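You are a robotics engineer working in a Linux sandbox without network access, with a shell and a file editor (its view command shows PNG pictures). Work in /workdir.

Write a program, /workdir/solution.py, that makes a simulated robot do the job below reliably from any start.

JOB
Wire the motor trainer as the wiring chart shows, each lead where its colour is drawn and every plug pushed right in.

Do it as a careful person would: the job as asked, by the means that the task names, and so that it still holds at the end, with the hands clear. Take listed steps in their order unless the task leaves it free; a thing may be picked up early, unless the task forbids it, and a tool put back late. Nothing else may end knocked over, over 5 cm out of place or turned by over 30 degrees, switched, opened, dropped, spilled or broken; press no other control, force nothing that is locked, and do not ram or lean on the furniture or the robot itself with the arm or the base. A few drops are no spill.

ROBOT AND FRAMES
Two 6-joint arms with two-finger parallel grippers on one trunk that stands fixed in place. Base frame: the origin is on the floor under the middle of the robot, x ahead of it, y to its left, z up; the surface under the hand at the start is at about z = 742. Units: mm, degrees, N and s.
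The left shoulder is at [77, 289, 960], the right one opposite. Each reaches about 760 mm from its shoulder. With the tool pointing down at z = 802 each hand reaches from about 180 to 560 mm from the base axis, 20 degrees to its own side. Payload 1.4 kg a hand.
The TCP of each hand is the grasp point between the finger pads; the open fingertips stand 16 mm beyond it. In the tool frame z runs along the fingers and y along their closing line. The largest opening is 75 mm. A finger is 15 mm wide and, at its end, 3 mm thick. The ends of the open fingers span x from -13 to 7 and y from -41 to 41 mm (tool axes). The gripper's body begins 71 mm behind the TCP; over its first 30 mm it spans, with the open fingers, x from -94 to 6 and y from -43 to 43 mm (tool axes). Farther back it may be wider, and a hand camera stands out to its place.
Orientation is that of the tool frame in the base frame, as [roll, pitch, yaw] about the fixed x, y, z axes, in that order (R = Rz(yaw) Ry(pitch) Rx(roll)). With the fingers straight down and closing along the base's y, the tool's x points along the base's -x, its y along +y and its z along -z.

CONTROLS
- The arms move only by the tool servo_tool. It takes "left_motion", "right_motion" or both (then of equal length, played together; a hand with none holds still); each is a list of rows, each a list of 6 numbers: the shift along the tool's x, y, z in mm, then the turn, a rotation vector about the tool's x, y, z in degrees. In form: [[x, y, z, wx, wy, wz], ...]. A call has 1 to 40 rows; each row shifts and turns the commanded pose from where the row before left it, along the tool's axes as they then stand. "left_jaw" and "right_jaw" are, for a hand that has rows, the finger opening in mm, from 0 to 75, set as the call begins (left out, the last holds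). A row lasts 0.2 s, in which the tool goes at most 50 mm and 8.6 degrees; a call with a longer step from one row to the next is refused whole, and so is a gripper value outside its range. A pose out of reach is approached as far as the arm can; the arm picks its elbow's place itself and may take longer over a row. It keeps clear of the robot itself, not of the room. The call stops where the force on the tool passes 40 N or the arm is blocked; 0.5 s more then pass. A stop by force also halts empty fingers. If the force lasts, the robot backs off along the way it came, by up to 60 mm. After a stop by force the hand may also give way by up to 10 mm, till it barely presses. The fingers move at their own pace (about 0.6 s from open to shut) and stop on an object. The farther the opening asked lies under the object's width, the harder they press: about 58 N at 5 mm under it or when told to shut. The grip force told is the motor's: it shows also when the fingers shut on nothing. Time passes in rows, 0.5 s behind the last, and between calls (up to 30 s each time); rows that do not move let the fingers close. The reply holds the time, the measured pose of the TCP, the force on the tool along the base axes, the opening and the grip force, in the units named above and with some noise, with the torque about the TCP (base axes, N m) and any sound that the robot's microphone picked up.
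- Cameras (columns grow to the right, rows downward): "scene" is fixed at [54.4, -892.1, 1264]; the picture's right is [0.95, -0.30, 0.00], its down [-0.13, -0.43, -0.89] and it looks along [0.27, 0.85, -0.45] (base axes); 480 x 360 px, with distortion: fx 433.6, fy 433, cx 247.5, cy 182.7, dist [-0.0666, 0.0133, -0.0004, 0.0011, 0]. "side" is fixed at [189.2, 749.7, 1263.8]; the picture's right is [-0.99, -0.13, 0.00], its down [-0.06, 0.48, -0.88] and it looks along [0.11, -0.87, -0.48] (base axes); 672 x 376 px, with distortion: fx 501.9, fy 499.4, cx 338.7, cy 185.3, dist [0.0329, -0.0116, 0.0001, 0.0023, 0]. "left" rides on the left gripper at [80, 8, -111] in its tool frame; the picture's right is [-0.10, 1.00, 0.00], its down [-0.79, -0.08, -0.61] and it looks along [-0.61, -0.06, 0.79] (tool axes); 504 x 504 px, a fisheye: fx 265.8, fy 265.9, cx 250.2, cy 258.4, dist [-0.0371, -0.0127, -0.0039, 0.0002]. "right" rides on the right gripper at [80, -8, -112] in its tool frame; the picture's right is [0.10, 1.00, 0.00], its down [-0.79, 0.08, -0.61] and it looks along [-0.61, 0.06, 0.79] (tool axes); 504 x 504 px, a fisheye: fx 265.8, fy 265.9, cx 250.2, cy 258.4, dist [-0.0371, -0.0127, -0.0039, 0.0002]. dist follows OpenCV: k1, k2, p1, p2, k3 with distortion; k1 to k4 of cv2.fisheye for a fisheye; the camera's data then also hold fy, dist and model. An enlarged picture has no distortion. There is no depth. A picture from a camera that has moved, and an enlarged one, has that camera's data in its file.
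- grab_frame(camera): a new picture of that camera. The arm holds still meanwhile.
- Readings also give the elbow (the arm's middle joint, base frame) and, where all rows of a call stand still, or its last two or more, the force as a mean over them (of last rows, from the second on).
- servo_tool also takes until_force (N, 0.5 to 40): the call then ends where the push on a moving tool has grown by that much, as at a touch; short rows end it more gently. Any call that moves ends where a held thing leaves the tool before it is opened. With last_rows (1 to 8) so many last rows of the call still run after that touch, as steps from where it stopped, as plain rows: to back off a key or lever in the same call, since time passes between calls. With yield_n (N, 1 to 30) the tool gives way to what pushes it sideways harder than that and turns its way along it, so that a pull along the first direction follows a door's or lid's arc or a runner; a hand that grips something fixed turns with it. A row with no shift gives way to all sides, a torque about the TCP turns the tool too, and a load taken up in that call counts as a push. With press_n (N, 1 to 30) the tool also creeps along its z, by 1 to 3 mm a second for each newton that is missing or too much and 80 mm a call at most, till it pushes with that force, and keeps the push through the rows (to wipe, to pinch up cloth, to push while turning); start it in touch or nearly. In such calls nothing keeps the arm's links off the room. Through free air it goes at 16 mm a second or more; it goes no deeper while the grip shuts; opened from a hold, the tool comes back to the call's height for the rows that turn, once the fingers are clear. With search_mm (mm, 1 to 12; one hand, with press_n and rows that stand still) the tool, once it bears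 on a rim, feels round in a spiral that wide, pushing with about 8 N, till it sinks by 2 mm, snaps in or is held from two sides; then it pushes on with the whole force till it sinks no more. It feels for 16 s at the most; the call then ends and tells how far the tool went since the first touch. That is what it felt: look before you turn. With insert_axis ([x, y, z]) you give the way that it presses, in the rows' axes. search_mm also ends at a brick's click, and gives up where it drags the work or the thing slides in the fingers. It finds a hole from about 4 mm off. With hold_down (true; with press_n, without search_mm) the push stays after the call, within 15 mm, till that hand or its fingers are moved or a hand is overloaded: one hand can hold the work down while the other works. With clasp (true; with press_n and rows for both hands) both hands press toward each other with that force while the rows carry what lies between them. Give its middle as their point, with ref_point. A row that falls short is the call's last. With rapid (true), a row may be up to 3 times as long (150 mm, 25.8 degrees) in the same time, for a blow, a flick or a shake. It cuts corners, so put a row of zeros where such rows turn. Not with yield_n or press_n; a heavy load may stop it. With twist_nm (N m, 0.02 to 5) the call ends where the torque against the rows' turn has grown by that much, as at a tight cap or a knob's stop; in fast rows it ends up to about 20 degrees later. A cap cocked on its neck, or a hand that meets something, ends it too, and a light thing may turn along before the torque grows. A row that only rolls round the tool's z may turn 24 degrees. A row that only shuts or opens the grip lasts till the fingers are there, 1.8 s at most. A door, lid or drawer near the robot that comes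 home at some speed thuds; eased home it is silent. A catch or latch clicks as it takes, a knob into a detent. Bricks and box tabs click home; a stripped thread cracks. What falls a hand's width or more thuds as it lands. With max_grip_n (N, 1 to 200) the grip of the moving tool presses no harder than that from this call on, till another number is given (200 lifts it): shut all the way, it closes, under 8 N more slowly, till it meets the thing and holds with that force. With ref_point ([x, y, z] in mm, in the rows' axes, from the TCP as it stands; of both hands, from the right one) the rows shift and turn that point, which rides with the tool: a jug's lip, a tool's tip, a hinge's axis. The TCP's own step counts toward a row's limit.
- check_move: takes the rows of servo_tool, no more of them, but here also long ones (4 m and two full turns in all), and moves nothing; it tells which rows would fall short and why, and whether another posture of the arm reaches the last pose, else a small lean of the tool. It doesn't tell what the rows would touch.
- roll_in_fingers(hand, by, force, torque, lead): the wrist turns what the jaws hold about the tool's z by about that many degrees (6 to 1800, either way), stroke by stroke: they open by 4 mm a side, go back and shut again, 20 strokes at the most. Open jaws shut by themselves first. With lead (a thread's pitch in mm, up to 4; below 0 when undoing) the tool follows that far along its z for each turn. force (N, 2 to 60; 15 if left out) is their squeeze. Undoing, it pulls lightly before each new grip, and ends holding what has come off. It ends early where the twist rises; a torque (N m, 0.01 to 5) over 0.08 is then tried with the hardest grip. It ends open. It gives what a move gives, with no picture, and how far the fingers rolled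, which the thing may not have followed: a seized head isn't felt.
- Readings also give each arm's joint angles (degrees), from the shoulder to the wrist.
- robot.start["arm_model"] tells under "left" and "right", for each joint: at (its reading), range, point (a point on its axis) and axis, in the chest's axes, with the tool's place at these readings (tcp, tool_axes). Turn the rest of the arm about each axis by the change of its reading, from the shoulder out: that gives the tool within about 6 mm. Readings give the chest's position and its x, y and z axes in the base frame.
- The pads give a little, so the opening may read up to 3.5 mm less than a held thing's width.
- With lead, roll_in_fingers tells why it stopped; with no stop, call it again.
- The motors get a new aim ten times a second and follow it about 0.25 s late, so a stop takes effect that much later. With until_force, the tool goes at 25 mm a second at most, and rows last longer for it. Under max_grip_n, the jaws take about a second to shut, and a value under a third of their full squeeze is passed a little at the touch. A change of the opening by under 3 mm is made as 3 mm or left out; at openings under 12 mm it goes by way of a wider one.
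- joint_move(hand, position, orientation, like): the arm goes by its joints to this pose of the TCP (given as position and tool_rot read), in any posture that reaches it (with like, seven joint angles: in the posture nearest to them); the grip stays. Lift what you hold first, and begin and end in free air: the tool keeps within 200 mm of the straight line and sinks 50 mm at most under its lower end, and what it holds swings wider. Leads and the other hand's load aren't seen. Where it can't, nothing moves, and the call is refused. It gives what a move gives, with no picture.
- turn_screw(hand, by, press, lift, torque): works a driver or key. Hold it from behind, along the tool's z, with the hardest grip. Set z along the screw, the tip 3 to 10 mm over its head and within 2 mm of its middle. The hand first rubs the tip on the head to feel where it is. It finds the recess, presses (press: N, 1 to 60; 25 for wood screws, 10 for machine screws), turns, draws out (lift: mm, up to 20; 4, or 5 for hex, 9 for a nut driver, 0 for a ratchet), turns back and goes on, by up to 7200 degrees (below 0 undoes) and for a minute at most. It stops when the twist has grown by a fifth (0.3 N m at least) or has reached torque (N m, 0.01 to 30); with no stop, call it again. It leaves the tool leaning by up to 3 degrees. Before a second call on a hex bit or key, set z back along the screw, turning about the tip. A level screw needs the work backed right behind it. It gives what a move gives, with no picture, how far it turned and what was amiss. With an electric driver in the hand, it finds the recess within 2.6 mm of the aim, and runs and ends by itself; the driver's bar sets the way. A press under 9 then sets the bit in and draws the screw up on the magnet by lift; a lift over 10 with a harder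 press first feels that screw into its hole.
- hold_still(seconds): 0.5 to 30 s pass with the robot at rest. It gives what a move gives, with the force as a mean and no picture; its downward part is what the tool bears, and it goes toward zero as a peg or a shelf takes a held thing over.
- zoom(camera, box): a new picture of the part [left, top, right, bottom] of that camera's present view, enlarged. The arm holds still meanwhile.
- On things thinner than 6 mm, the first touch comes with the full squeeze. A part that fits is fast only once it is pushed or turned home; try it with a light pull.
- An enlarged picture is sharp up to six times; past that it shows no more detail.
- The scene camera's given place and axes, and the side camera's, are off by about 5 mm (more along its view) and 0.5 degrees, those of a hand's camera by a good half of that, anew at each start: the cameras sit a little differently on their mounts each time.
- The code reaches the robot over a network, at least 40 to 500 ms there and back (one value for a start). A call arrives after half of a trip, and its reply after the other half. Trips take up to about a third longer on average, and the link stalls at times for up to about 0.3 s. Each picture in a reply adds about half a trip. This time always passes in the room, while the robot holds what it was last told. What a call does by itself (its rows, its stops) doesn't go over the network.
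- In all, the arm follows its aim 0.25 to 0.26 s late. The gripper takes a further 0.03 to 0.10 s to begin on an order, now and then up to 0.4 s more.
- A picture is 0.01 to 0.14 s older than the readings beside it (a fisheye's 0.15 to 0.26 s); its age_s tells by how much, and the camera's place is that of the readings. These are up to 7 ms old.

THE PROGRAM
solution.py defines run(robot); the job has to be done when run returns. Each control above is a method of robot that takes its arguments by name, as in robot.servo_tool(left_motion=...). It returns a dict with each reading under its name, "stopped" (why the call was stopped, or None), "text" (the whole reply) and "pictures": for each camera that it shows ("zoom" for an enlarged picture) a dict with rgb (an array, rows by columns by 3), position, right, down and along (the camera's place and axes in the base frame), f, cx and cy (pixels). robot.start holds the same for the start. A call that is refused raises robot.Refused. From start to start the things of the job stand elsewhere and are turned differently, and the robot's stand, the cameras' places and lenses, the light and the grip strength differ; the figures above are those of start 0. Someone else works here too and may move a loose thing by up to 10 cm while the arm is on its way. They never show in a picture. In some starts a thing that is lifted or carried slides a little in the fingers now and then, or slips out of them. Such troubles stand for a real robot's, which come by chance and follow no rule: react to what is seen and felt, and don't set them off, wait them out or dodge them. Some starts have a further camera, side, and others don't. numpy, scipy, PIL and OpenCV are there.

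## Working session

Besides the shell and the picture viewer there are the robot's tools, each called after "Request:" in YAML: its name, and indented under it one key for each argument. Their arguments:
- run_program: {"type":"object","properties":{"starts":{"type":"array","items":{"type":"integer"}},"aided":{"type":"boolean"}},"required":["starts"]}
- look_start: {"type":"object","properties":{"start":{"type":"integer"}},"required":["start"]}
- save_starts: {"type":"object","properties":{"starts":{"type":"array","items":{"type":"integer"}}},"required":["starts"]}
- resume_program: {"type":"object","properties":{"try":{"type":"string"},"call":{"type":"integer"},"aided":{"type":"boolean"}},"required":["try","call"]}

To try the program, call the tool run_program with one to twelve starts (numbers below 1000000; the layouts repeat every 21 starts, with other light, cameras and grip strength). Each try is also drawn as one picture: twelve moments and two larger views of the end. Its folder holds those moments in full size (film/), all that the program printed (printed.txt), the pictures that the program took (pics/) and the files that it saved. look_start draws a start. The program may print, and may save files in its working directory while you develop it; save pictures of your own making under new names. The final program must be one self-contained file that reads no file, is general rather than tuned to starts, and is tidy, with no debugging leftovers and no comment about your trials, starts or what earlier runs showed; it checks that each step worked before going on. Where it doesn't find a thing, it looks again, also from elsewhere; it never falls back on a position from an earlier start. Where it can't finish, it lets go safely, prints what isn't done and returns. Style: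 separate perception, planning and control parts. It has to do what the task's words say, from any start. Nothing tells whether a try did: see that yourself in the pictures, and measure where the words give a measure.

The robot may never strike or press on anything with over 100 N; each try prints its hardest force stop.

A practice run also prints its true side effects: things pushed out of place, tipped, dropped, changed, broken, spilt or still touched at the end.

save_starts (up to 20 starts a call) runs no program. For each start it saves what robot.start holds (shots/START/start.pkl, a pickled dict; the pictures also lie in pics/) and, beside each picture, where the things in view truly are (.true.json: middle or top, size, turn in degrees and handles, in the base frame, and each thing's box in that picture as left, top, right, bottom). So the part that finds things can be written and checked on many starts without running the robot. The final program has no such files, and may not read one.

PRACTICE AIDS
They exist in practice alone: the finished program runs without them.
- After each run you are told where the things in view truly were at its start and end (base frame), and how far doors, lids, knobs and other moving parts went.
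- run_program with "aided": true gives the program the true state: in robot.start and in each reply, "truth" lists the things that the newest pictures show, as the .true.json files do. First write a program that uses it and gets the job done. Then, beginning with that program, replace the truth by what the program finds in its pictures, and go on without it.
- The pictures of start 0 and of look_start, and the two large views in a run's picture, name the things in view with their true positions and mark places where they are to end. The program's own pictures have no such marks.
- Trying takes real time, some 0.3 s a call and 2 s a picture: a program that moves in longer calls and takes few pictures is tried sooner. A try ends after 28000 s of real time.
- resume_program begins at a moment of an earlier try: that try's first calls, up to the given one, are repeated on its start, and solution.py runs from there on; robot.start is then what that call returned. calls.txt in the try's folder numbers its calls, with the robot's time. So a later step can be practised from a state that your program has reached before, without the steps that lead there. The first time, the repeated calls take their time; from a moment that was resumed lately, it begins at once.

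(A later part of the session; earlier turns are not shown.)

```bash
cd /workdir; cat src/i_plans.py src/m_arm.py
```

```text
# ---------------------------------------------------------------------------------------------
# Planning: views, grasps, pivots and insertions
# ---------------------------------------------------------------------------------------------

GRASP_JAW, HOLD_JAW, RELEASE_JAW = 28.0, 12.0, 26.0
LEAD_LENGTH = 310.0
LEAD_REACH = 220.0   # the farthest that a held plug is taken from its lead's other socket
PIVOT_DEPTH = 18.0   # of the pin's tip under the wall's top edge
PIVOT_SLANT = 18.0   # of the plug at the wall, with only its pin touching
PIVOT_LOSS = 6.0     # of the swing, as the pads spring back
SEATING_SWINGS = (5.0, 45.0)
SWING_COSTS = {-72: 4.5, -48: 1, 0: 1, 12: 0, 34: 0, 46: 2, 60: 2.5, 84: 5.5}


@dataclass
class Errand:
    """One plug's way into a socket.

    tether is the place of its lead's other plug once that is seated, trail a place toward which
    its cable trails, and swing the way in which it is best held.
    """
    colour: str
    socket: int
    tether: np.ndarray
    trail: np.ndarray
    swing: float = None


def cheapest(options, is_possible):
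    """The first possible plan of (cost, plan) pairs, by rising cost."""
    return next((plan for _, plan in sorted(options, key=lambda o: o[0]) if is_possible(plan)), None)


def outward(hand, place):
    return azimuth(place - shoulder(hand))


def plan_view(room, hand, target, facing=None, steepness=22, distance=280):
    """A pose that sees a target about as asked, or as near to that as the room allows."""
    facing = outward(hand, target) if facing is None else facing
    options = [(abs(turn) / 30 + abs(lean) / 10 + farther / 50,
                viewpoint(room.calibration, hand, target, facing + turn, steepness + lean, distance + farther))
               for turn in (0, -30, 30, -60, 60, -90, 90) for lean in (0, -10, -20, -30, 10, 20, 30)
               for farther in (0, 40, 80)]
    return cheapest(options, lambda T: room.reaches(hand, T, 6) and room.clearance(hand, T, 75) > 22
                    and T[2, 3] > PANEL_Z + 70)


@dataclass
class Grasp:
    """The tool's pose and opening round a plug, and the swing with which it will be held."""
    pose: np.ndarray
    jaw: float
    swing: float
    cost: float

    @property
    def hover(self):
        return shifted(self.pose, 35 * UP)


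def grasps_of(plug, tried):
    """Grasps across a plug's rear half; the shutting fingers square a plug that lies askew."""
    tried = [T for T in tried if norm(T[:3, 3] - plug[:3, 3]) < 35]
    for turn, tilt, spin in itertools.product(np.arange(0, 360, 7.5), range(42, -25, -6), range(-21, 22, 7)):
        R = rot_z(azimuth(plug[:3, 2]) + turn) @ rot_x(spin) @ rot_y(180 - tilt)
        axis = plug[:3, 2] @ R
        askew = abs(axis[1])
        if askew < 0.8:
            place = apply(plug, [0, 0, 1 - PINCH_BEHIND_MIDDLE + 10 * askew]) + UP * 9 * abs(sin(spin))
            cost = (askew * 5) ** 2 + (spin / 9) ** 2 + abs(tilt - 30) / 100
            cost += sum(max(0, 4 - 8 * np.linalg.norm(R - T[:3, :3])) for T in tried)
            yield Grasp(pose(R, place - R @ PINCH), GRASP_JAW + 22 * askew, atan2(axis[0], axis[2]), cost)


def can_grasp(room, hand, grasp):
    return all(room.clearance(hand, T, grasp.jaw) > 4 and room.reaches(hand, T) for T in (grasp.pose, grasp.hover))


def plan_grasp(room, hand, plug, errand, tried):
    """A grasp in which the plug can be seated, or from which it can be swung pin-down."""

    @functools.cache
    def leads_on(swing):
        return bool(plan_facing(room, hand, errand, held_plug(swing)) is not None
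                    or plan_pivot(room, hand, plug, held_plug(swing), errand))

    grasps = [grasp for grasp in grasps_of(plug, tried) if min(SWING_COSTS) < grasp.swing < max(SWING_COSTS)]
    for grasp in grasps:
        grasp.cost += np.interp(grasp.swing, list(SWING_COSTS), list(SWING_COSTS.values()))
    return cheapest([(grasp.cost, grasp) for grasp in grasps],
                    lambda grasp: can_grasp(room, hand, grasp) and leads_on(4 * round(grasp.swing / 4)))


def crowding(room, T, camera, target):
    """A cost for standing plugs and their cables being near the hand or in its line of sight."""
    if not room.plugged:
        return 0.0
    local = inverse(room.calibration.panel) @ T
    posts = np.array([SOCKETS[s] + z * UP for s in room.plugged for z in (10, 30, 50, 70)])
    eye, target = apply(local, camera[:3, 3]), apply(inverse(room.calibration.panel), target)
    sight = target + np.linspace(0, 0.8, 16)[:, None] * (eye - target)
    balls = np.vstack([FINGER_BALLS, BODY_BALLS])
    near = (norm(apply(local, balls[:, :3])[:, None] - posts) - balls[:, 3:]).min()
    return max(0.0, 22 - norm(sight[:, None] - posts).min()) / 4 + max(0.0, 32 - near) / 8


def seating_pose(room, socket, facing, plug):
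    """The tool's pose that holds a plug upright and home in a socket."""
    home = apply(room.calibration.panel, standing_plug(socket)[:3, 3])
    return pose(rot_z(facing) @ rot_y(180), home) @ inverse(plug)


def can_seat(room, hand, socket, facing, plug):
    T = seating_pose(room, socket, facing, plug)
    return all(room.clearance(hand, U, RELEASE_JAW) > 5 and room.reaches(hand, U)
               for U in (T, shifted(T, 45 * UP)))


def seating_options(room, hand, errand, plug):
    """(cost, facing) pairs. The wrist should bear the push, and the cable not hide the plug."""
    place = room.socket(errand.socket)
    for facing in outward(hand, place) + np.arange(-100, 101, 10):
        T = seating_pose(room, errand.socket, facing, plug)
        q = joints_for(hand, T)
        give = joint_give(hand, q, apply(plug, TIP), -25 * UP)
        aside = abs(wrap(facing - azimuth(place - errand.trail)))
        yield (norm(give[3:]) / 6 + max(0, 15 - joint_margin(q)) / 3 + max(0, 15 - joint_margin(q + give)) / 3
               + crowding(room, T, room.calibration.mount[hand], place)
               + max(0, 45 - aside) / 12 + max(0, aside - 80) / 40), facing


def plan_facing(room, hand, errand, plug, tried=()):
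    """The best way to face while a held plug is seated, away from the ways already tried."""
    if not SEATING_SWINGS[0] < swing_of(plug) < SEATING_SWINGS[1]:
        return None
    options = [(cost + sum(max(0, 30 - abs(facing - other)) / 5 for other in tried), facing)
               for cost, facing in seating_options(room, hand, errand, plug)]
    return cheapest(options, lambda facing: can_seat(room, hand, errand.socket, facing, plug))


def plan_swing(room, hand, errand):
    """The swing with which a plug is best held for a socket, with some leeway if possible."""
    options = [(cost + abs(swing - 20) / 8 + (6 - leeway), (facing, swing, leeway))
               for swing in range(12, 41, 4) for cost, facing in seating_options(room, hand, errand, held_plug(swing))
               for leeway in (6, 3, 0)]
    plan = cheapest(options, lambda p: all(can_seat(room, hand, errand.socket, p[0], held_plug(p[1] + off))
                                           for off in (-p[2], p[2] / 2)))
    return None if plan is None else plan[1]


@dataclass
class Pivot:
    """Poses that lead up to a wall, press the pin on it while the hand tilts, and back off."""
    inward: np.ndarray
    near: list
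    along: list
    away: np.ndarray


def pivot_at(wall, inward, plug, wanted):
    """The hand faces the wall to raise a plug's swing, and backs against it to lower it."""
    swing, lever = swing_of(plug), norm(apply(plug, TIP) - PINCH)
    sense = np.sign(wanted - swing)

    def at(slant, tilt, back=0.0):
        pinch = wall - heading(inward) * (lever * sin(slant) + 2 + back) + UP * lever * cos(slant)
        return hand_pose(pinch, inward + 90 - 90 * sense, tilt, 0, PINCH)

    last = wanted + sense * (PIVOT_SLANT + PIVOT_LOSS)
    slant = min(np.clip(abs(swing - 6) - 18, 42, 54), abs(last - swing))
    first = swing + sense * slant
    return Pivot(heading(inward), [shifted(at(slant, first, 18), 25 * UP), at(slant, first, 5)],
                 [at(PIVOT_SLANT, tilt) for tilt in np.linspace(first, last, 4)],
                 shifted(at(PIVOT_SLANT, last, 14), 12 * UP))


def plan_pivot(room, hand, start, plug, errand):
    """The poses for a pivot at the handiest free stretch of the trainer's walls."""
    panel, (half_x, half_y) = room.calibration.panel, PANEL_HALF
    sites = [([side * half_x, y], [-side, 0]) for side in (-1, 1) for y in range(-80, 81, 10)]
    sites += [([x, -half_y], [0, 1]) for x in range(-125, 126, 25)]
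    options = []
    for (spot, inward), skew in itertools.product(sites, (0, -12, 12, -24, 24)):
        wall = apply(panel, [*spot, -PIVOT_DEPTH])
        if errand.tether is None or norm(wall - errand.tether) < LEAD_REACH:
            pivot = pivot_at(wall, azimuth(panel[:3, :2] @ inward) + skew, plug, errand.swing)
            near = min([norm(SOCKETS[s, :2] - spot) for s in room.plugged], default=60)
            turn = wrap(azimuth(pivot.away[:3, 1]) - azimuth(start[:3, 1]))
            way = norm(wall - start[:3, 3]) + norm(wall - room.socket(errand.socket))
            options.append((way / 60 + abs(skew) / 8 + max(0, 60 - near) / 8 + abs(turn) / 45, pivot))
    return cheapest(options, lambda pivot: all(
        room.clearance(hand, T, HOLD_JAW) > 5 and room.reaches(hand, T, 6)
        for T in (pivot.along[0], pivot.along[-1], *pivot.near, pivot.away)))


def laying_pose(R, plug, place):
    """The tool's pose, turned as R, that sets a held plug down on a place."""
    T = pose(R, place - R @ PINCH)
    lowest = min(apply(T @ plug, TIP)[2] - 2, *apply(T, [[7, 0, 16], [-5, 0, 16]])[:, 2])
    return shifted(T, (place[2] + 1 - lowest) * UP)


def plan_shift(room, hand, plug, tether, others, tried):
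    """A grasp and a laying pose that take a plug from a tight spot out into the open."""
    grasp = cheapest([(grasp.cost, grasp) for grasp in grasps_of(plug, tried)],
                     lambda grasp: can_grasp(room, hand, grasp))
    options = []
    for x, y in itertools.product((200, 230, 260, 290), range(-90, 61, 30)) if grasp else ():
        place = apply(room.calibration.panel, [-HANDS[hand] * x, y, TABLE_Z - PANEL_Z])
        if norm(place - plug[:3, 3]) > 40 and (tether is None or norm(place - tether) < LEAD_REACH + 30):
            near = min([norm(other[:3, 3] - place) for other in others], default=70)
            cost = max(0, 70 - near) / 12 + max(0, 130 - room.elbow_room(place)) / 15 + abs(place[0] - 370) / 100
            options += [(cost + abs(turn) / 30,
                         laying_pose(rot_z(turn) @ grasp.pose[:3, :3], held_plug(grasp.swing), place))
                        for turn in range(-90, 91, 30)]
    T = cheapest(options, lambda T: room.clearance(hand, T, GRASP_JAW) > 6 and room.reaches(hand, T, 4))
    return None if T is None else (grasp, T)


def plan_towing(room, hand, T, stuck):
    """Where to take a held plug so that it draws its lead's other plug out into the open."""
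    panel, options = room.calibration.panel, []
    for x, y in itertools.product(range(200, 521, 40), range(-240, 121, 40)):
        place = apply(panel, [-HANDS[hand] * x, y, 40])
        if norm(stuck - place) > LEAD_LENGTH + 30:
            drawn = np.r_[(place + LEAD_LENGTH * unit(stuck - place))[:2], TABLE_Z + PLUG_RADIUS]
            options.append((-min(room.elbow_room(drawn), 90) + norm(place - T[:3, 3]) / 40, pose(T[:3, :3], place)))
    return cheapest(options, lambda T: room.reaches(hand, T, 4) and room.clearance(hand, T, HOLD_JAW) > 12)


# ---------------------------------------------------------------------------------------------
# Control: one arm
# ---------------------------------------------------------------------------------------------

class Setback(Exception):
    """A step didn't work out; the job looks again and goes on from what it then sees."""


class Arm:
    """Moves one arm by true poses and takes its pictures."""

    def __init__(self, robot, calibration, hand):
        self.robot, self.calibration, self.hand = robot, calibration, hand
        self.reply = robot.start
        self.command = read_pose(robot.start, hand)
        self.sightings = 0  # pictures in which the panel was made out
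        self.greys = []
        self.snapped = False  # whether a plug was heard to snap in

    @property
    def read(self):
        return read_pose(self.reply, self.hand)

    @property
    def pose(self):
        return self.calibration.true(self.hand, self.read)

    @property
    def gap(self):
        return self.reply[self.hand + "_finger_gap"]

    squeeze = property(lambda self: self.reply[self.hand + "_finger_force"])  #dev
    force = property(lambda self: np.array(self.reply.get(self.hand + "_mean force", self.reply[self.hand + "_force"])))  #dev
    def play(self, commands, jaw=None, **options):
        """Commands a pose for each row; tells whether all of them were played."""
        if jaw is not None:
            options[self.hand + "_jaw"] = jaw
        for first in range(0, len(commands), 40):
            part = [self.command, *commands[first:first + 40]]
            rows = [pose_step(inverse(a) @ b).tolist() for a, b in zip(part, part[1:])]
            try:
                self.reply = self.robot.servo_tool(**{self.hand + "_motion": rows}, **options)
            except self.robot.Refused as refusal:
                raise Setback(f"a move was refused: {refusal}") from refusal
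            self.snapped |= "snap" in str(self.reply.get("heard"))
            self.command = self.read if self.reply["stopped"] else part[-1]
            if self.reply["stopped"]:
                note("STOP", self.hand, self.reply["stopped"], self.force)  #dev
                return False
        return True

    def go(self, *goals, mm=30, degrees=6, **options):
        legs = [self.command] + [self.calibration.reading_for(self.hand, goal) for goal in goals]
        commands = [T for a, b in zip(legs, legs[1:]) for T in blend(self.hand, a, b, mm, degrees)]
        if not self.play(commands, **options):
            raise Setback("the arm met something on its way")

    def descend(self, goal, point, heights):
        """Comes straight down over a goal, and works off the joints' friction on the way."""
        for height in heights:
            wanted = self.calibration.reading_for(self.hand, shifted(goal, height * UP))
            error = apply(wanted, point) - apply(self.read, point)
            note("      desc", height, -error)  #dev
            step = shifted(self.command, error * [0.7, 0.7, 1])
            if norm(error) > 30 or not self.play(blend(self.hand, self.command, step, 6, 3)):
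                raise Setback("the arm is held back")

    def grip(self, opening, force=None, rows=4):
        options = {} if force is None else {"max_grip_n": force}
        self.play([self.command] * rows, jaw=opening, **options)

    def picture(self):
        """A new picture; where it shows the panel, it also sharpens the calibration."""
        calibration = self.calibration
        picture = Picture(self.robot.grab_frame(camera=self.hand)["pictures"][self.hand])
        guess = inverse(calibration.panel) @ calibration.camera(self.hand, picture)
        seen = track_panel(picture, guess) or track_panel(picture, search_panel(picture, guess))
        picture.fixed = seen is not None and calibration.update(self.hand, picture, *seen)
        if picture.fixed:
            self.sightings += 1
            greys = socket_grey(picture, seen[0])
            note("  grey", len(greys), np.median(greys, 0) if len(greys) else None)  #dev
            if len(greys) >= 8 and len(self.greys) < 8:
                self.greys.append(np.median(greys, 0))
        if self.greys:
            picture.neutral = np.median(self.greys, 0)
        picture.pose = calibration.camera(self.hand, picture)
        if picture.fixed and np.sqrt(np.trace(seen[1][:3, :3])) < 0.8:
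            picture.pose = calibration.panel @ seen[0]
        return picture

    def close_up(self, wide, place, radius):
        """An enlarged picture of a place that a picture just taken shows."""
        half = max(42, radius * wide.focal[0] / norm(place - wide.pose[:3, 3]))
        x, y = np.clip(wide.project(place), half, np.array(wide.rgb.shape[1::-1]) - half)
        box = [int(v) for v in (x - half, y - half, x + half, y + half)]
        picture = Picture(self.robot.zoom(camera=self.hand, box=box)["pictures"]["zoom"], wide.neutral)
        picture.pose = wide.pose @ inverse(wide.read) @ picture.read
        return picture
```

```bash
cd /workdir; cat src/n_skills.py
```

```text
# ---------------------------------------------------------------------------------------------
# Control: what a hand does with a plug
# ---------------------------------------------------------------------------------------------

FIRM_GRIP, LOOSE_GRIP = 200, 4
TAUT_LEAD = 10.0  # the pull at which a carrying move ends
CROSSING_HEIGHT = PANEL_Z + 150
CARRYING_HEIGHT = PANEL_Z + 100


class Hand(Arm):
    """An arm that travels round things, and picks, pivots and seats plugs."""

    def __init__(self, robot, room, hand):
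        super().__init__(robot, room.calibration, hand)
        self.room = room
        self.plug = None    # the held plug's pose in the tool frame
        self.origin = None  # the pose in which it was picked up, until it is in a socket

    def travel(self, goal, height=CROSSING_HEIGHT, **options):
        way = self.room.route(self.hand, self.pose, goal, max(self.gap, options.get("jaw", 0)), height)
        if way is None:
            raise Setback("there is no free way")
        self.go(*way, **options)

    def carry(self, goal, height, tether):
        """Travels with a plug; away from its lead's seated end, only as long as the lead is slack."""
        away = tether is not None and norm(goal[:3, 3] - tether) > max(150, norm(self.pose[:3, 3] - tether) + 20)
        self.travel(goal, height, mm=20, **({"until_force": TAUT_LEAD} if away else {}))

    def park(self):
        if norm(self.pose[:3, 3] - parking_pose(self.hand)[:3, 3]) > 40:
            self.travel(parking_pose(self.hand))

    def look(self, target, **view):
        """A picture of a target, or None if there is no way to get one."""
        T = plan_view(self.room, self.hand, target, **view)
        way = T is not None and self.room.route(self.hand, self.pose, T, 75, min(CROSSING_HEIGHT, T[2, 3] + 30))
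        if not way:
            return None
        self.go(*way, jaw=75)
        return self.picture()

    def sighted_pose(self):
        """The tool's true pose as a new picture shows it, and that picture."""
        wide = self.picture()
        return wide.pose @ inverse(self.calibration.mount[self.hand]), wide

    def check_hold(self):
        if not 8.5 < self.gap < 15:
            raise Setback("the plug isn't between the fingers")

    def pick(self, grasp, plug, colour):
        """Takes a loose plug, after a last look that it is still there."""
        self.travel(grasp.hover, jaw=grasp.jaw)
        close = self.close_up(self.picture(), plug[:3, 3], 35)
        fit = fit_plug([close], plug, colour, [2, 3, 1.5, 5, 4], reaches=(4, 2.5, 1.5, 0.8, 0.5))
        note("  hover", pose_step(inverse(plug) @ fit.plug), fit.body, presence(close, plug, colour))  #dev
        if fit.body < 0.55 and presence(close, plug, colour) < 0.2:
            raise Setback("the plug isn't where it was seen")
        T = shifted(grasp.pose, (fit.plug[:3, 3] - plug[:3, 3]) * (fit.body >= 0.55))
        self.go(shifted(T, 14 * UP), mm=10)
        self.descend(T, PINCH, (8, 3, -2))
        note("  down", apply(self.pose, PINCH) - apply(T, PINCH), self.force)  #dev
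        self.grip(0, LOOSE_GRIP, rows=10)
        if self.gap > 13.3:
            note("  reshut", self.gap)  #dev
            self.play([shifted(self.command, 3 * UP)] * 4, jaw=min(self.gap + 7, 75))
        self.grip(0, FIRM_GRIP, rows=3)
        note("  shut", apply(self.pose, PINCH) - apply(T, PINCH), self.gap, self.squeeze)  #dev
        self.plug = held_plug(grasp.swing)
        self.check_hold()
        self.origin = T
        self.go(shifted(T, 45 * UP), mm=12)
        self.check_hold()

    def lay_down(self, T, tether):
        self.carry(shifted(T, 25 * UP), CARRYING_HEIGHT - 20, tether)
        self.go(T, mm=6)
        self.let_go()

    def let_go(self):
        self.grip(max(RELEASE_JAW, min(self.gap + 10, 75)), rows=3)
        self.plug = self.origin = None
        self.go(self.room.above(self.hand, self.pose, self.pose[2, 3] + 45, RELEASE_JAW), mm=12)

    def empty(self, tether):
        """Puts a held plug back where it was picked up; one that is in a socket stays there."""
        with contextlib.suppress(Setback):
            if self.origin is not None:
                self.grip(0, FIRM_GRIP, rows=2)
                self.check_hold()
                place = apply(self.origin, PINCH) - PLUG_RADIUS * UP
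                self.lay_down(laying_pose(self.origin[:3, :3], self.plug, place), tether)
        with contextlib.suppress(Setback):
            if self.plug is not None:
                self.let_go()

    def tow(self, stuck):
        """Draws the other plug of the held lead away from a place."""
        T = plan_towing(self.room, self.hand, self.pose, stuck)
        note("TOW", stuck, None if T is None else T[:3, 3])  #dev
        if T is not None:
            self.travel(T, T[2, 3], mm=15)

    def press(self, goal, force):
        """Commands the joints so far past a goal that the plug's tip pushes with a force."""
        read = self.calibration.reading_for(self.hand, goal)
        q = joints_for(self.hand, read)
        q = q + joint_give(self.hand, q, apply(self.plug, TIP), read[:3, :3] @ goal[:3, :3].T @ force)
        commands = blend(self.hand, self.command, forward(self.hand, q), 4, 3)
        return self.play(commands + commands[-1:])

    def pivot(self, errand):
        """Swings the held plug pin-down against a wall of the trainer, in a loose grip."""
        plan = plan_pivot(self.room, self.hand, self.pose, self.plug, errand)
        if plan is None:
            raise Setback("no wall is in reach")
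        note("PIVOT", swing_of(self.plug), "to", errand.swing, apply(inverse(self.calibration.panel), plan.away[:3, 3]))  #dev
        crosses = self.room.distance(np.linspace(self.pose[:3, 3], plan.near[0][:3, 3], 12)).min() < 25
        self.carry(plan.near[0], CARRYING_HEIGHT if crosses else plan.near[0][2, 3], errand.tether)
        self.go(plan.near[1], mm=10)
        self.grip(0, LOOSE_GRIP, rows=2)
        note("  loose", self.gap, self.squeeze)  #dev
        push = 1.5
        for stage in plan.along:
            for _ in range(3):
                self.check_hold()
                self.press(stage, push * plan.inward)
                lag = (apply(stage, PINCH) - apply(self.pose, PINCH)) @ plan.inward
                note("    push", push, "lag", lag, pose_step(inverse(stage) @ self.pose), self.force)  #dev
                push = np.clip(push + 0.18 * lag, 0, 4.5 if lag < 6 else 7)
                if lag < 3:
                    break
        self.grip(0, FIRM_GRIP, rows=3)
        self.go(plan.away, mm=8)
        self.check_hold()
        short = np.sign(errand.swing - swing_of(self.plug)) * np.clip(1.6 * lag, -5, 50)
        self.plug = held_plug(errand.swing - short, slide_of(self.plug))

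    def present(self, errand, tried):
        """Brings the held plug over its socket and measures how it sits.

        Gives the way to face, or None if the plug has to be swung again. Where a picture leaves a
        doubt, another is taken against another background.
        """
        context(socket=errand.socket, colour=errand.colour, hand=self.hand, calibration=self.calibration)  #dev
        pictures, tried = [], list(tried)
        for enough in (0.8, 0.7, 0.55):
            facing = plan_facing(self.room, self.hand, errand, self.plug, tried)
            if facing is None:
                return None
            T = shifted(seating_pose(self.room, errand.socket, facing, self.plug), (PIN_LENGTH + 18) * UP)
            self.carry(T, T[2, 3] if pictures else CARRYING_HEIGHT, errand.tether)
            self.check_hold()
            tool, wide = self.sighted_pose()
            pictures.append(self.close_up(wide, apply(tool @ self.plug, [0, 0, 12]), 30).in_frame(tool))
            dump("held", pictures[-1], tool, self.plug)  #dev
            plug, sure = find_held_plug(pictures, errand.colour)
            note("  holds", swing_of(plug), "for", swing_of(self.plug), "facing", facing, apply(inverse(plug), PINCH), "sure", sure)  #dev
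            if sure >= enough:
                self.plug = plug
                if swing_of(plug) > SEATING_SWINGS[0] and can_seat(self.room, self.hand, errand.socket, facing, plug):
                    return facing
            elif swing_of(plug) < 0 and len(pictures) > 1:
                self.plug = held_plug(-45, slide_of(self.plug))
                return None
            else:
                tried.append(facing)
        raise Setback("the plug can't be made out in the fingers")

    def find_socket(self, socket, facing):
        """Feels for the socket with the pin; gives the pose that has the tip at its mouth, or None."""
        self.snapped = False
        for ahead in (0, 0, 1.2, -1.2, 2.4, -2.4):
            self.check_hold()
            aim = ahead * heading(facing) + PIN_LENGTH * UP
            self.go(shifted(seating_pose(self.room, socket, facing, self.plug), aim + 13 * UP), mm=8, degrees=3)
            tool, _ = self.sighted_pose()
            note("  line", ahead, pose_step(inverse(self.pose) @ tool))  #dev
            mouth = shifted(seating_pose(self.room, socket, facing, self.plug), aim) @ inverse(tool) @ self.pose
            self.descend(mouth, apply(self.plug, TIP), (8, 5, 2.5, 0, -3.5))
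            self.press(shifted(mouth, -7 * UP), -4 * UP)
            if self.depth(mouth) > 2.5:
                self.press(shifted(mouth, -14 * UP), -10 * UP)
                if self.depth(mouth) > 6.5 or self.snapped:
                    self.origin = None
                    return mouth
            tool, wide = self.sighted_pose()  #dev
            note("  MISSED", apply(inverse(self.calibration.panel) @ tool @ self.plug, TIP) - SOCKETS[socket])  #dev
            dump("miss", self.close_up(wide, apply(tool @ self.plug, [0, 0, 14]), 28).in_frame(tool), tool, self.plug)  #dev
            self.go(shifted(mouth, 8 * UP), mm=6)
        return None

    def depth(self, mouth):
        """How far the plug's tip is under the panel."""
        tip = apply(self.plug, TIP)
        note("    tip", apply(self.pose, tip) - apply(mouth, tip), self.force, self.reply.get("heard"))  #dev
        return (apply(mouth, tip) - apply(self.pose, tip))[2]

    def push_home(self, mouth):
        """Pushes harder and harder till the plug is heard to snap in, then lets go of it."""
        home = shifted(mouth, -PIN_LENGTH * UP)
        for force in (16, 21, 25, 28, 31, 34):
            played = self.press(home, -force * UP)
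            self.depth(mouth)  #dev
            if played and self.snapped:
                self.press(home, -(force + 2) * UP)
            if self.snapped or not played:
                break
        self.press(self.pose, 0 * UP)
        self.let_go()

    def take_standing(self, errand, rise):
        """Grips a plug that stands in a socket; gives the pose that has its tip at the mouth."""
        plug = held_plug(errand.swing)
        facing = plan_facing(self.room, self.hand, errand, plug)
        if facing is None:
            raise Setback("the socket is out of reach")
        self.travel(shifted(seating_pose(self.room, errand.socket, facing, plug), (rise + 32) * UP), jaw=RELEASE_JAW)
        tool, _ = self.sighted_pose()
        home = seating_pose(self.room, errand.socket, facing, plug) @ inverse(tool) @ self.pose
        self.descend(home, PINCH, rise + np.array([22, 12, 5, 0]))
        self.grip(0, FIRM_GRIP, rows=5)
        self.plug, self.snapped = plug, False
        self.check_hold()
        return shifted(home, PIN_LENGTH * UP)

    def inspect(self, wide, socket, colour):
        """From a picture just taken: how far a plug stands out, or None, and whether it shows at all."""
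        close = self.close_up(wide, self.room.socket(socket) + 17 * UP, 30).in_frame(self.calibration.panel)
        dump("rise", close, socket, colour)  #dev
        return measure_rise(close, socket, colour), presence(close, standing_plug(socket, 3), colour) > 0.4
```

```bash
cd /workdir; cat src/y_search.py src/z_job.py
```

```text
# ---------------------------------------------------------------------------------------------
# Control: looking round
# ---------------------------------------------------------------------------------------------

class Bench:
    """The two hands, and what they have found out about the things before them."""

    def __init__(self, robot):
        self.calibration = Calibration(robot.start)
        self.room = Room(self.calibration)
        self.hands = {name: Hand(robot, self.room, name) for name in HANDS}
        self.wiring = {}
        self.last_seen = {colour: [] for colour in PLUG_TINTS}

    def use(self, name):
        """A hand to work with, the other one being out of the way."""
        for other in self.hands.values():
            if other.hand != name:
                other.park()
        return self.hands[name]

    def hands_for(self, place):
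        """The hands' names, the one on that side of the trainer first."""
        return sorted(HANDS, key=lambda name: -HANDS[name] * (place[1] - self.calibration.panel[1, 3]))

    def open_sockets(self, colour):
        return [socket for socket in self.wiring[colour] if socket not in self.room.plugged]

    def survey(self):
        for hand in self.hands.values():
            hand.go(parking_pose(hand.hand), jaw=75)
        for name in HANDS:
            self.calibrate(self.use(name))
            if not self.wiring:
                self.study_chart(self.hands[name])
        if not self.wiring:
            raise Setback("the chart can't be read")

    def calibrate(self, hand):
        """Finds the panel, and views it from several sides to learn how the hand truly stands."""
        side = HANDS[hand.hand]
        for x, y in ((430, 30), (380, 60), (480, 0), (400, -30), (350, 90), (500, 90)):
            if not hand.sightings:
                hand.go(viewpoint(self.calibration, hand.hand, np.array([x, y * side, PANEL_Z]), -25 * side, 42, 340))
                hand.picture()
        if not hand.sightings:
            raise Setback("the trainer isn't in view")
        pictures = []
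        for turn, steepness, x in ((0, 30, 30), (-55, 22, 70), (-50, 50, 40), (45, 35, 30)):
            target = apply(self.calibration.panel, [-x * side, -20, 0])
            pictures.append(hand.look(target, facing=outward(hand.hand, target) + turn * side,
                                      steepness=steepness, distance=240))
        pictures = [picture for picture in pictures if picture is not None]
        if pictures:
            self.calibration.move_mount(hand.hand, measure_mount(pictures, self.calibration.mount[hand.hand]))

    def study_chart(self, hand):
        for facing, distance in ((-15, 330), (10, 380), (-30, 360)):
            picture = hand.look(self.room.chart_pose()[:3, 3], facing=facing * HANDS[hand.hand],
                                steepness=68, distance=distance)
            reading = picture and read_chart(picture, self.room.chart_pose())
            if reading:
                self.wiring, self.room.chart = reading
                return

    def scan(self, picture, colour, around, level=TABLE_Z + PLUG_RADIUS):
        """What looks like loose plugs of a colour, if they lie on a level."""
        panel, on_table = self.calibration.panel, level < PANEL_Z
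        corners = np.array(list(itertools.product((-1, 1), (-1, 1), (0, 1))))
        hidden = [np.array(list(itertools.product(*np.transpose(Room.MOUNT))))]
        hidden += [apply(panel, corners * [*(PANEL_HALF + 2), -50])] * on_table
        hidden += [apply(panel, SOCKETS[socket] + corners * [6, 6, 34])
                   for socket, seated in self.room.plugged.items() if seated == colour]
        found = find_lying_plugs(picture, colour, np.r_[around[:2], level], 220, hidden)
        note("  scan", colour, level, [(round(score, 2), plug[:2, 3].round(), round(azimuth(plug[:3, 2]))) for score, plug in found[:4]])  #dev
        return [plug for score, plug in found if score > 0.6][:3]

    def places_to_search(self, colour):
        side = -1 if SOCKETS[self.wiring[colour], 0].mean() < -30 else 1
        spots = [(sign * x, y) for sign in (side, -side)
                 for x, y in ((260, -20), (70, -40), (260, 130), (260, -130), (90, 150), (90, -150), (400, 0))]
        return ([plug[:3, 3] for plug in self.last_seen[colour][:1]]
                + [apply(self.calibration.panel, [x, y, TABLE_Z - PANEL_Z]) for x, y in spots])

    def find_plugs(self, colour, turn):
        """Looks round for the loose plugs of a colour; turn varies the side from which it looks."""
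        for place in self.places_to_search(colour):
            hand = self.use(self.hands_for(place)[0])
            wide = hand.look(place, facing=outward(hand.hand, place) + turn)
            if wide is None:
                continue
            for other in self.wiring:
                if other != colour and self.open_sockets(other):
                    self.last_seen[other] = self.scan(wide, other, place)[:2] or self.last_seen[other]
            plugs = self.identify(hand, wide, colour, place)
            note("  plugs", colour, [(plug[:3, 3].round(), round(azimuth(plug[:3, 2])), round(pitch_of(plug))) for plug in plugs])  #dev
            if plugs:
                self.last_seen[colour] = plugs
                return plugs
        raise Setback(f"no loose {colour} plug is in sight")

    def identify(self, hand, wide, colour, around):
        """The loose plugs in a picture just taken: those on the table, or else one that is off it."""
        plugs, doubtful, eye = [], [], wide.pose[:3, 3]
        for rough in self.scan(wide, colour, around):
            if len(plugs) < len(self.open_sockets(colour)):
                close = hand.close_up(wide, rough[:3, 3], 40)
                fit = refine_lying_plug(close, rough, colour)
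                plugs.append(fit.plug) if fit.body > 0.8 else doubtful.append((close, rough))
        if plugs:
            return plugs
        for level in (PANEL_Z + 8, PANEL_Z + 55):
            for rough in self.scan(wide, colour, around, level):
                if all(unit(rough[:3, 3] - eye) @ unit(other[:3, 3] - eye) < cos(4) for _, other in doubtful):
                    doubtful.append((hand.close_up(wide, rough[:3, 3], 40), rough))
        fits = [(refine_free_plug(close, rough, colour), close) for close, rough in doubtful]
        fits = [(fit, close) for fit, close in fits if fit.body > 0.45 and self.room.is_free(fit.plug[:3, 3])]
        for fit, close in sorted(fits, key=lambda pair: -pair[0].body)[:2]:
            fit = self.look_again(hand, fit, close, colour)
            if fit.body > 0.5 and self.room.is_free(fit.plug[:3, 3]):
                return [fit.plug]
        return []

    def look_again(self, hand, fit, close, colour):
        """Views a doubtful plug from another side, and fits it to both pictures."""
        place = fit.plug[:3, 3]
        facing = min(azimuth(place - close.pose[:3, 3]) + np.array([-70, 70]),
                     key=lambda facing: abs(wrap(facing - outward(hand.hand, place))))
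        wide = hand.look(place, facing=facing, steepness=40, distance=230)
        if wide is None:
            return fit
        second = hand.close_up(wide, place, 45)
        other = refine_free_plug(second, fit.plug, colour)
        joint = join_views([close, second], [fit, other], colour)
        note("FREE", colour, [(f.plug[:3, 3].round(), round(azimuth(f.plug[:3, 2])), round(pitch_of(f.plug)), round(f.body, 2)) for f in (fit, other, joint)])  #dev
        return joint if other.body > 0.45 or fit.body < 0.75 else fit

    def review(self):
        """Looks at every seated plug again; gives the rise of those not home, or None for one that is gone."""
        views = {socket: [] for socket in self.room.plugged}
        for name, turn in (("right", 0), ("left", 0), ("left", -60), ("right", -60), ("right", 40), ("left", 40)):
            sockets = [socket for socket in views if SOCKETS[socket, 0] * HANDS[name] < 0]
            if not sockets:
                continue
            hand, target = self.use(name), apply(self.calibration.panel, SOCKETS[sockets].mean(0))
            wide = hand.look(target, facing=outward(name, target) + turn * HANDS[name], steepness=42, distance=260)
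            for socket in sockets if wide and wide.fixed else []:
                rise, shows = hand.inspect(wide, socket, self.room.plugged[socket])
                views[socket].append((rise, shows))
                if rise is not None and rise < HOME_TOLERANCE:
                    del views[socket]
        note("REVIEW", views)  #dev
        faults = {}
        for socket, seen in views.items():
            rises = [rise for rise, _ in seen if rise is not None]
            if rises or (len(seen) > 1 and not any(shows for _, shows in seen)):
                faults[socket] = min(rises, default=None)
        return faults


# ---------------------------------------------------------------------------------------------
# The job
# ---------------------------------------------------------------------------------------------

class Job(Bench):
    """Wires lead after lead, then checks the whole panel and mends what is amiss."""

    def __init__(self, robot):
        super().__init__(robot)
        self.proud = {}   # the rise of the plugs that are in their sockets but not home
        self.grasps = []  # the poses in which the present plug was tried in vain
        self.setbacks = 0

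    def tether(self, colour):
        seated = [socket for socket in self.wiring.get(colour, []) if socket in self.room.plugged]
        return self.room.socket(seated[0]) if seated else None

    def errand(self, name, colour, sockets, trail):
        """The errand for the socket that is nearest to a hand's side and in its reach, or None."""
        for socket in sorted(sockets, key=lambda socket: HANDS[name] * SOCKETS[socket, 0]):
            errand = Errand(colour, socket, self.tether(colour), trail)
            errand.swing = plan_swing(self.room, name, errand)
            if errand.swing is not None:
                return errand
        return None

    def plug_in(self, colour):
        """Takes one loose plug of a colour to a socket, or first to where it can be handled."""
        plugs = self.find_plugs(colour, (0, 35, -35)[self.setbacks % 3])
        names = self.hands_for(plugs[0][:3, 3])
        for name in names:
            options, stuck = [], []
            for plug in plugs:
                errand = self.errand(name, colour, self.open_sockets(colour), apply(plug, [0, 0, -60]))
                grasp = errand and plan_grasp(self.room, name, plug, errand, self.grasps)
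                if grasp:
                    options.append((grasp.cost + min(self.room.elbow_room(plug[:3, 3]), 110) / 6, grasp, plug, errand))
                else:
                    stuck.append(plug[:3, 3])
            if options:
                _, grasp, plug, errand = min(options, key=lambda option: option[0])
                note("  grasp", name, plug[:3, 3], "jaw", grasp.jaw, "swing", grasp.swing, "cost", grasp.cost, "facing", azimuth(grasp.pose[:3, 1]) - 90)  #dev
                hand = self.use(name)
                self.grasps.append(grasp.pose)
                hand.pick(grasp, plug, colour)
                checkpoint(self, "picked", colour)  #dev
                if stuck and errand.tether is None:
                    hand.tow(stuck[0])
                self.seat(hand, errand)
                return
        self.shift(names, plugs, colour)

    def shift(self, names, plugs, colour):
        """Lays one of some awkwardly lying plugs down anew."""
        others = [plug for other in self.wiring if other != colour and self.open_sockets(other)
                  for plug in self.last_seen[other]]
        for name, plug in itertools.product(names, plugs):
            plan = plan_shift(self.room, name, plug, self.tether(colour), others, self.grasps)
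            if plan:
                hand, (grasp, T) = self.use(name), plan
                note("TURN", name, grasp.swing, grasp.cost, "to", T[:3, 3])  #dev
                self.grasps.append(grasp.pose)
                hand.pick(grasp, plug, colour)
                hand.lay_down(T, self.tether(colour))
                self.last_seen[colour] = [T @ held_plug(grasp.swing)]
                return
        raise Setback(f"the {colour} plug can't be reached")

    def seat(self, hand, errand):
        """Swings the held plug pin-down, finds its socket with it and pushes it in."""
        missed = []
        for _ in range(5):
            if plan_facing(self.room, hand.hand, errand, hand.plug) is None:
                hand.pivot(errand)
            facing = hand.present(errand, missed)
            if facing is None:
                continue
            checkpoint(self, "present", errand.colour, errand.socket)  #dev
            mouth = hand.find_socket(errand.socket, facing)
            if mouth is not None:
                self.drive_home(hand, mouth, errand)
                self.grasps.clear()
                return
            missed.append(facing)
            if len(missed) == 2:
                break
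        raise Setback("the pin doesn't find its socket")

    def drive_home(self, hand, mouth, errand):
        """Pushes a plug in, and notes from the sound and a look whether it is home."""
        socket, colour = errand.socket, errand.colour
        try:
            hand.push_home(mouth)
        finally:
            self.room.plugged[socket], self.proud[socket] = colour, 4.0
        rise, shows = hand.inspect(hand.picture(), socket, colour)
        note("  SEATED", colour, socket, "snap", hand.snapped, "rise", rise, shows)  #dev
        if hand.snapped if rise is None else rise < HOME_TOLERANCE:
            del self.proud[socket]
        elif rise is not None:
            self.proud[socket] = rise
        elif not shows:
            del self.room.plugged[socket], self.proud[socket]
            raise Setback("the plug didn't stay in its socket")

    def push_again(self, socket):
        """Takes hold of a plug that stands out of its socket, and pushes it once more."""
        colour = self.room.plugged.pop(socket)
        try:
            for name in self.hands_for(self.room.socket(socket)):
                trail = apply(self.calibration.panel, [-300 * HANDS[name], 0, 0])
                errand = self.errand(name, colour, [socket], trail)
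                if errand:
                    hand = self.use(name)
                    self.drive_home(hand, hand.take_standing(errand, self.proud[socket]), errand)
                    return
            raise Setback("the socket is out of reach")
        finally:
            if socket in self.proud:
                self.room.plugged[socket] = colour

    def check_all(self):
        for socket, rise in self.review().items():
            self.proud[socket] = rise
            if rise is None:
                del self.room.plugged[socket], self.proud[socket]

    def attempt(self, step, *arguments, colour=None):
        """Runs a step; after a setback the hands are emptied."""
        try:
            step(*arguments)
        except (Setback, ValueError, cv2.error) as trouble:
            self.setbacks += 1
            setback(self, trouble)  #dev
            for hand in self.hands.values():
                hand.empty(self.tether(colour))

    def mend(self):
        for socket in list(self.proud) * 2:
            if socket in self.proud:
                self.attempt(self.push_again, socket)

    def wire(self):
        for _ in range(4):
            for colour in self.wiring:
                for _ in range(5):
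                    if self.open_sockets(colour):
                        checkpoint(self, "plug", colour)  #dev
                        known = set(self.proud)
                        self.attempt(self.plug_in, colour, colour=colour)
                        if set(self.proud) - known:
                            self.mend()
            checkpoint(self, "review")  #dev
            self.attempt(self.check_all)
            if not self.undone():
                return
            self.mend()

    def undone(self):
        if not self.wiring:
            return ["the chart wasn't read, and nothing is wired"]
        return [f"the {colour} plug is not {'right ' * (socket in self.proud)}in {SOCKET_NAMES[socket]}"
                for colour, sockets in self.wiring.items() for socket in sockets
                if socket in self.proud or socket not in self.room.plugged]


def run(robot):
    job = Job(robot)
    for _ in range(2):
        if not job.wiring or not all(hand.sightings for hand in job.hands.values()):
            job.attempt(job.survey)
    job.wire()
    for hand in job.hands.values():
        job.attempt(hand.park)
    note("GIVEUP", job.undone()) if job.undone() else note("DONE")  #dev
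    for fault in job.undone():
        print("Not done:", fault)
```

```bash
cd /workdir; cat sm lg; for s in 107 108 111 117; do echo "== $s"; ./sm 026_start$s 2 | head -30; done
```

```text
#!/usr/bin/env python3
# sm RUN [maxevents]: digest of each start of a run
import sys,glob,re,os
M=int(sys.argv[2]) if len(sys.argv)>2 else 12
for d in sorted(glob.glob('/workdir/runs/%s*'%sys.argv[1]),key=lambda d:int(d.split('start')[1])):
    if not os.path.exists(d+'/log.txt'): continue
    out=[];ev=0;n=0
    for l in open(d+'/log.txt'):
        w=l.split()
        if not w: continue
        s=None
        if w[0].isdigit() and len(w)>1:
            k=w[1]
            if k=='==' and w[2]=='plug': s='|%s@%s'%(w[3][:3],w[0])
            elif k=='SEATED': s='S%s%s%s'%(w[3],'' if w[5]=='True' else '!','' if w[7]!='None' and float(w[7])<1.5 else '(%s)'%w[7])
            elif k=='holds': s='h%d%s'%(round(float(w[2])),'?' if float(w[-1])<0.8 else '')
            elif k=='MISSED': s='M'
            elif k in('TURN','TOW','REPIVOT','UNPLUG'): s=k
            elif k=='MOVED': s='MOVED%s'%re.sub(r'\s+',' ',l.split('MOVED')[1].strip())
            elif k=='STOP': s='<%s stop %s>'%(w[0],re.sub(r'.*?hand\): ','',l.strip())[:22])
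            elif k in('SETBACK','HEARD','REVIEW','END','GIVEUP'):
                t=re.sub(r'\s+',' ',l.strip()).replace('the ','')[:42]; s='<%s>'%t.replace('SETBACK ','!! '); ev+=k=='SETBACK'
                if k=='END' and ev>M: out.append('... '+s)
        elif 'Error' in l or l.startswith('prog.'): out.append('<<%s>>'%l.strip()[:100])
        if s and ev<=M: out.append(s)
    print('##',os.path.basename(d),' '.join(out))
#!/bin/bash
# lg RUN [from] [to]
d=/workdir/runs/$1; [ -d $d ] || d=$(ls -d $d* | head -1); grep -vE " (track|fix|chi|grey) " $d/log.txt | awk -v a=${2:-0} -v b=${3:-99999} '($1+0>=a && $1+0<=b) || $1+0==0' | sed 's/array//g; s/  */ /g; s/\[ /[/g' | cut -c1-190
== 107
## 026_start107 |red@25 h18 h18 M M M M S0(None) |red@120 <127 !! arm is held back> |red@127 <134 !! arm is held back> |red@134 ... <258 END real 357 cpu 59>
== 108
## 026_start108 |red@25 h24 M S0(None) |red@79 <86 !! arm is held back> |red@86 <93 !! arm is held back> |red@93 ... <453 END real 593 cpu 165>
== 111
## 026_start111 |red@25 h21 S0 |red@68 <75 !! arm is held back> |red@75 <82 !! arm is held back> |red@82 ... <399 END real 494 cpu 96>
== 117
## 026_start117 |red@29 <40 !! arm is held back> |red@40 <80 !! no loose red plug is in sight> |red@80 ... <178 END real 265 cpu 69>
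```

```bash
cd /workdir; ./lg 026_start111 60 90; echo; ./lg 026_start108 78 94; echo; ./lg 026_start117 28 42;  sed -n 70,84p runs/026_start111/calls.txt | cut -c1-250
```

```text
 60 tip [-0.2 -0.2 -7.6] [3. -0.4 2.8] None
 61 tip [-0.1 1.7 -14.6] [-1. 0.6 8.8] None
 62 tip [-0.5 1.9 -17.5] [-0.7 0.1 15.2] snap
 68 rise 0 red 0.61 0.86 0.97
 68 SEATED red 0 snap True rise 0.61 True
 68 == plug red t=118 {0: 'red'}
 70 scan black 748.0 [(1.12, ([406., 248.]), -98), (1.1, ([447., 239.]), -98), (0.65, ([232., 45.]), 15), (0.54, ([216., 29.]), -67)]
 70 scan yellow 748.0 []
 70 scan green 748.0 []
 70 scan blue 748.0 []
 70 scan orange 748.0 []
 70 scan red 748.0 [(1.15, ([336., 216.]), 180)]
 71 pitches [(-1, 0.86), (11, 0.95), (20, 0.86), (39, 0.71)]
 71 plugs red [(([335., 217., 752.]), -178, 11)]
 71 grasp left [334.6 216.9 752.2] jaw 28.0 swing 54.51 cost 2.84 facing 2.0
 71 tight route 0.33 2.69
 74 hover [-0.2 1.9 1.1 -0.3 5.7 -0. ] 0.92 0.96
 75 desc 8 [-6. -45.9 150.7]
 75 SETBACK the arm is held back
 75 == plug red t=131 {0: 'red'}
 75 tight route 6.13 9.0
 77 scan black 748.0 [(0.62, ([241., 74.]), -105)]
 77 scan yellow 748.0 []
 77 scan green 748.0 []
 77 scan blue 748.0 []
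 77 scan orange 748.0 []
 77 scan red 748.0 [(1.04, ([336., 215.]), -173)]
 78 pitches [(-2, 0.91), (17, 0.9), (23, 0.85), (35, 0.82)]
 78 plugs red [(([334., 215., 751.]), -178, 17)]
 78 grasp left [334.1 214.9 751. ] jaw 28.0 swing 67.43 cost 4.25 facing 2.39
 81 hover [-0.3 -0.4 -0.7 0.6 3.9 0. ] 0.9 0.96
 82 desc 8 [-17.2 -53.2 157.4]
 82 SETBACK the arm is held back
 82 == plug red t=138 {0: 'red'}
 84 scan black 748.0 [(0.6, ([240., 72.]), -105)]
 84 scan yellow 748.0 []
 84 scan green 748.0 []
 84 scan blue 748.0 []
 84 scan orange 748.0 []
 84 scan red 748.0 [(1.03, ([334., 215.]), -173)]
 85 pitches [(-2, 0.9), (16, 0.9), (22, 0.84), (37, 0.76)]
 85 plugs red [(([334., 215., 751.]), -178, 16)]
 85 grasp left [334.5 215. 751. ] jaw 32.68 swing 47.64 cost 5.0 facing 17.43
 85 tight route 0.1 1.07
 88 hover [0.3 -0.9 -0.1 0.3 3.4 0. ] 0.89 0.92
 89 desc 8 [-9. -62.5 154.4]
 89 SETBACK the arm is held back
 89 == plug red t=146 {0: 'red'}
 89 tight route 6.42 9.0

 79 rise 0 red 2.19 0.27 0.96
 79 SEATED red 0 snap True rise None True
 79 == plug red t=120 {0: 'red'}
 81 scan black 748.0 [(0.79, ([428., 184.]), -98), (0.78, ([386., 190.]), -98), (0.65, ([239., 36.]), -15), (0.59, ([199., 35.]), 150)]
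 81 scan yellow 748.0 []
 81 scan green 748.0 []
 81 scan blue 748.0 []
 81 scan orange 748.0 []
 81 scan red 748.0 [(1.04, ([324., 207.]), 172)]
 82 pitches [(1, 0.84), (14, 0.96), (25, 0.83), (31, 0.64)]
 82 plugs red [(([323., 208., 751.]), 172, 14)]
 82 grasp left [322.8 208.4 750.6] jaw 28.0 swing 51.87 cost 2.75 facing -7.52
 82 tight route 0.47 9.0
 85 hover [-1.8 2. 0.1 0.1 6.3 0. ] 0.91 0.84
 86 desc 8 [3.9 3.8 152.7]
 86 SETBACK the arm is held back
 86 == plug red t=132 {0: 'red'}
 86 tight route 6.57 9.0
 88 scan black 748.0 [(0.61, ([244., 116.]), -128), (0.52, ([247., 202.]), -60)]
 88 scan yellow 748.0 []
 88 scan green 748.0 []
 88 scan blue 748.0 []
 88 scan orange 748.0 []
 88 scan red 748.0 [(0.81, ([320., 207.]), 172)]
 89 pitches [(-5, 0.91), (17, 0.91), (23, 0.87), (34, 0.79)]
 89 plugs red [(([322., 207., 752.]), 172, 17)]
 89 grasp left [322.5 207.2 752.2] jaw 28.0 swing 66.68 cost 4.15 facing -7.68
 89 tight route 6.78 9.0
 92 hover [-0.9 -0.1 -0.5 -0.1 3.6 -0. ] 0.91 0.69
 93 desc 8 [-4.9 6.2 154.9]
 93 SETBACK the arm is held back
 93 == plug red t=138 {0: 'red'}

 29 mount [-3.4 3.7 2.1] [0. -0.1 -0. 0.1]
 29 == plug red t=49 {}
 32 scan black 748.0 [(1.09, ([285., 222.]), -120), (1.05, ([321., 200.]), -120)]
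 32 scan yellow 748.0 [(1.23, ([388., 228.]), -112)]
 32 scan green 748.0 []
 32 scan blue 748.0 []
 32 scan orange 748.0 []
 32 scan red 748.0 [(1.16, ([206., 173.]), -90), (0.54, ([166., 164.]), -90)]
 33 pitches [(4, 0.54), (9, 0.73), (14, 0.74), (28, 0.55)]
 33 scan red 800.0 [(0.79, ([206., 193.]), -90)]
 33 scan red 847.0 []
 33 frees [(755, -70, 0.35), (758, -46, 0.59), (755, -42, 0.59), (756, 9, 0.77), (757, 10, 0.76), (757, 31, 0.5)]
 36 frees [(751, -52, 0.62), (754, -30, 0.7), (752, -23, 0.8), (753, 7, 0.8), (754, 20, 0.81), (753, 43, 0.55)]
 36 FREE red [(([206., 176., 756.]), -90, 9, 0.77), (([204., 176., 754.]), -83, 20, 0.81), (([206., 173., 749.]), -90, 2, 0.52)]
 36 plugs red [(([206., 173., 749.]), -90, 2)]
 36 grasp left [206. 173.4 749.1] jaw 28.09 swing -46.12 cost 1.73 facing -89.7
 39 hover [1. 2.2 -3.2 -0.3 -1.1 -0. ] 0.94 0.98
 40 desc 8 [0.8 0.5 33.7]
 40 SETBACK the arm is held back
 40 == plug red t=69 {}
 42 scan black 748.0 [(0.94, ([321., 200.]), -120)]
 42 scan yellow 748.0 []
 42 scan green 748.0 []
 42 scan blue 748.0 []
 42 scan orange 748.0 []
 42 scan red 748.0 []
 42 scan red 800.0 []
 42 scan red 847.0 []
 42 plugs red []
70 124.8 s grab_frame
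71 126.2 s zoom
72 129.3 s servo_tool
73 129.5 s grab_frame
74 130.0 s zoom
75 131.4 s servo_tool
76 132.6 s servo_tool
77 132.8 s grab_frame
78 134.2 s zoom
79 136.2 s servo_tool
80 136.4 s grab_frame
81 136.8 s zoom
82 138.3 s servo_tool
83 139.8 s servo_tool
84 140.0 s grab_frame
```

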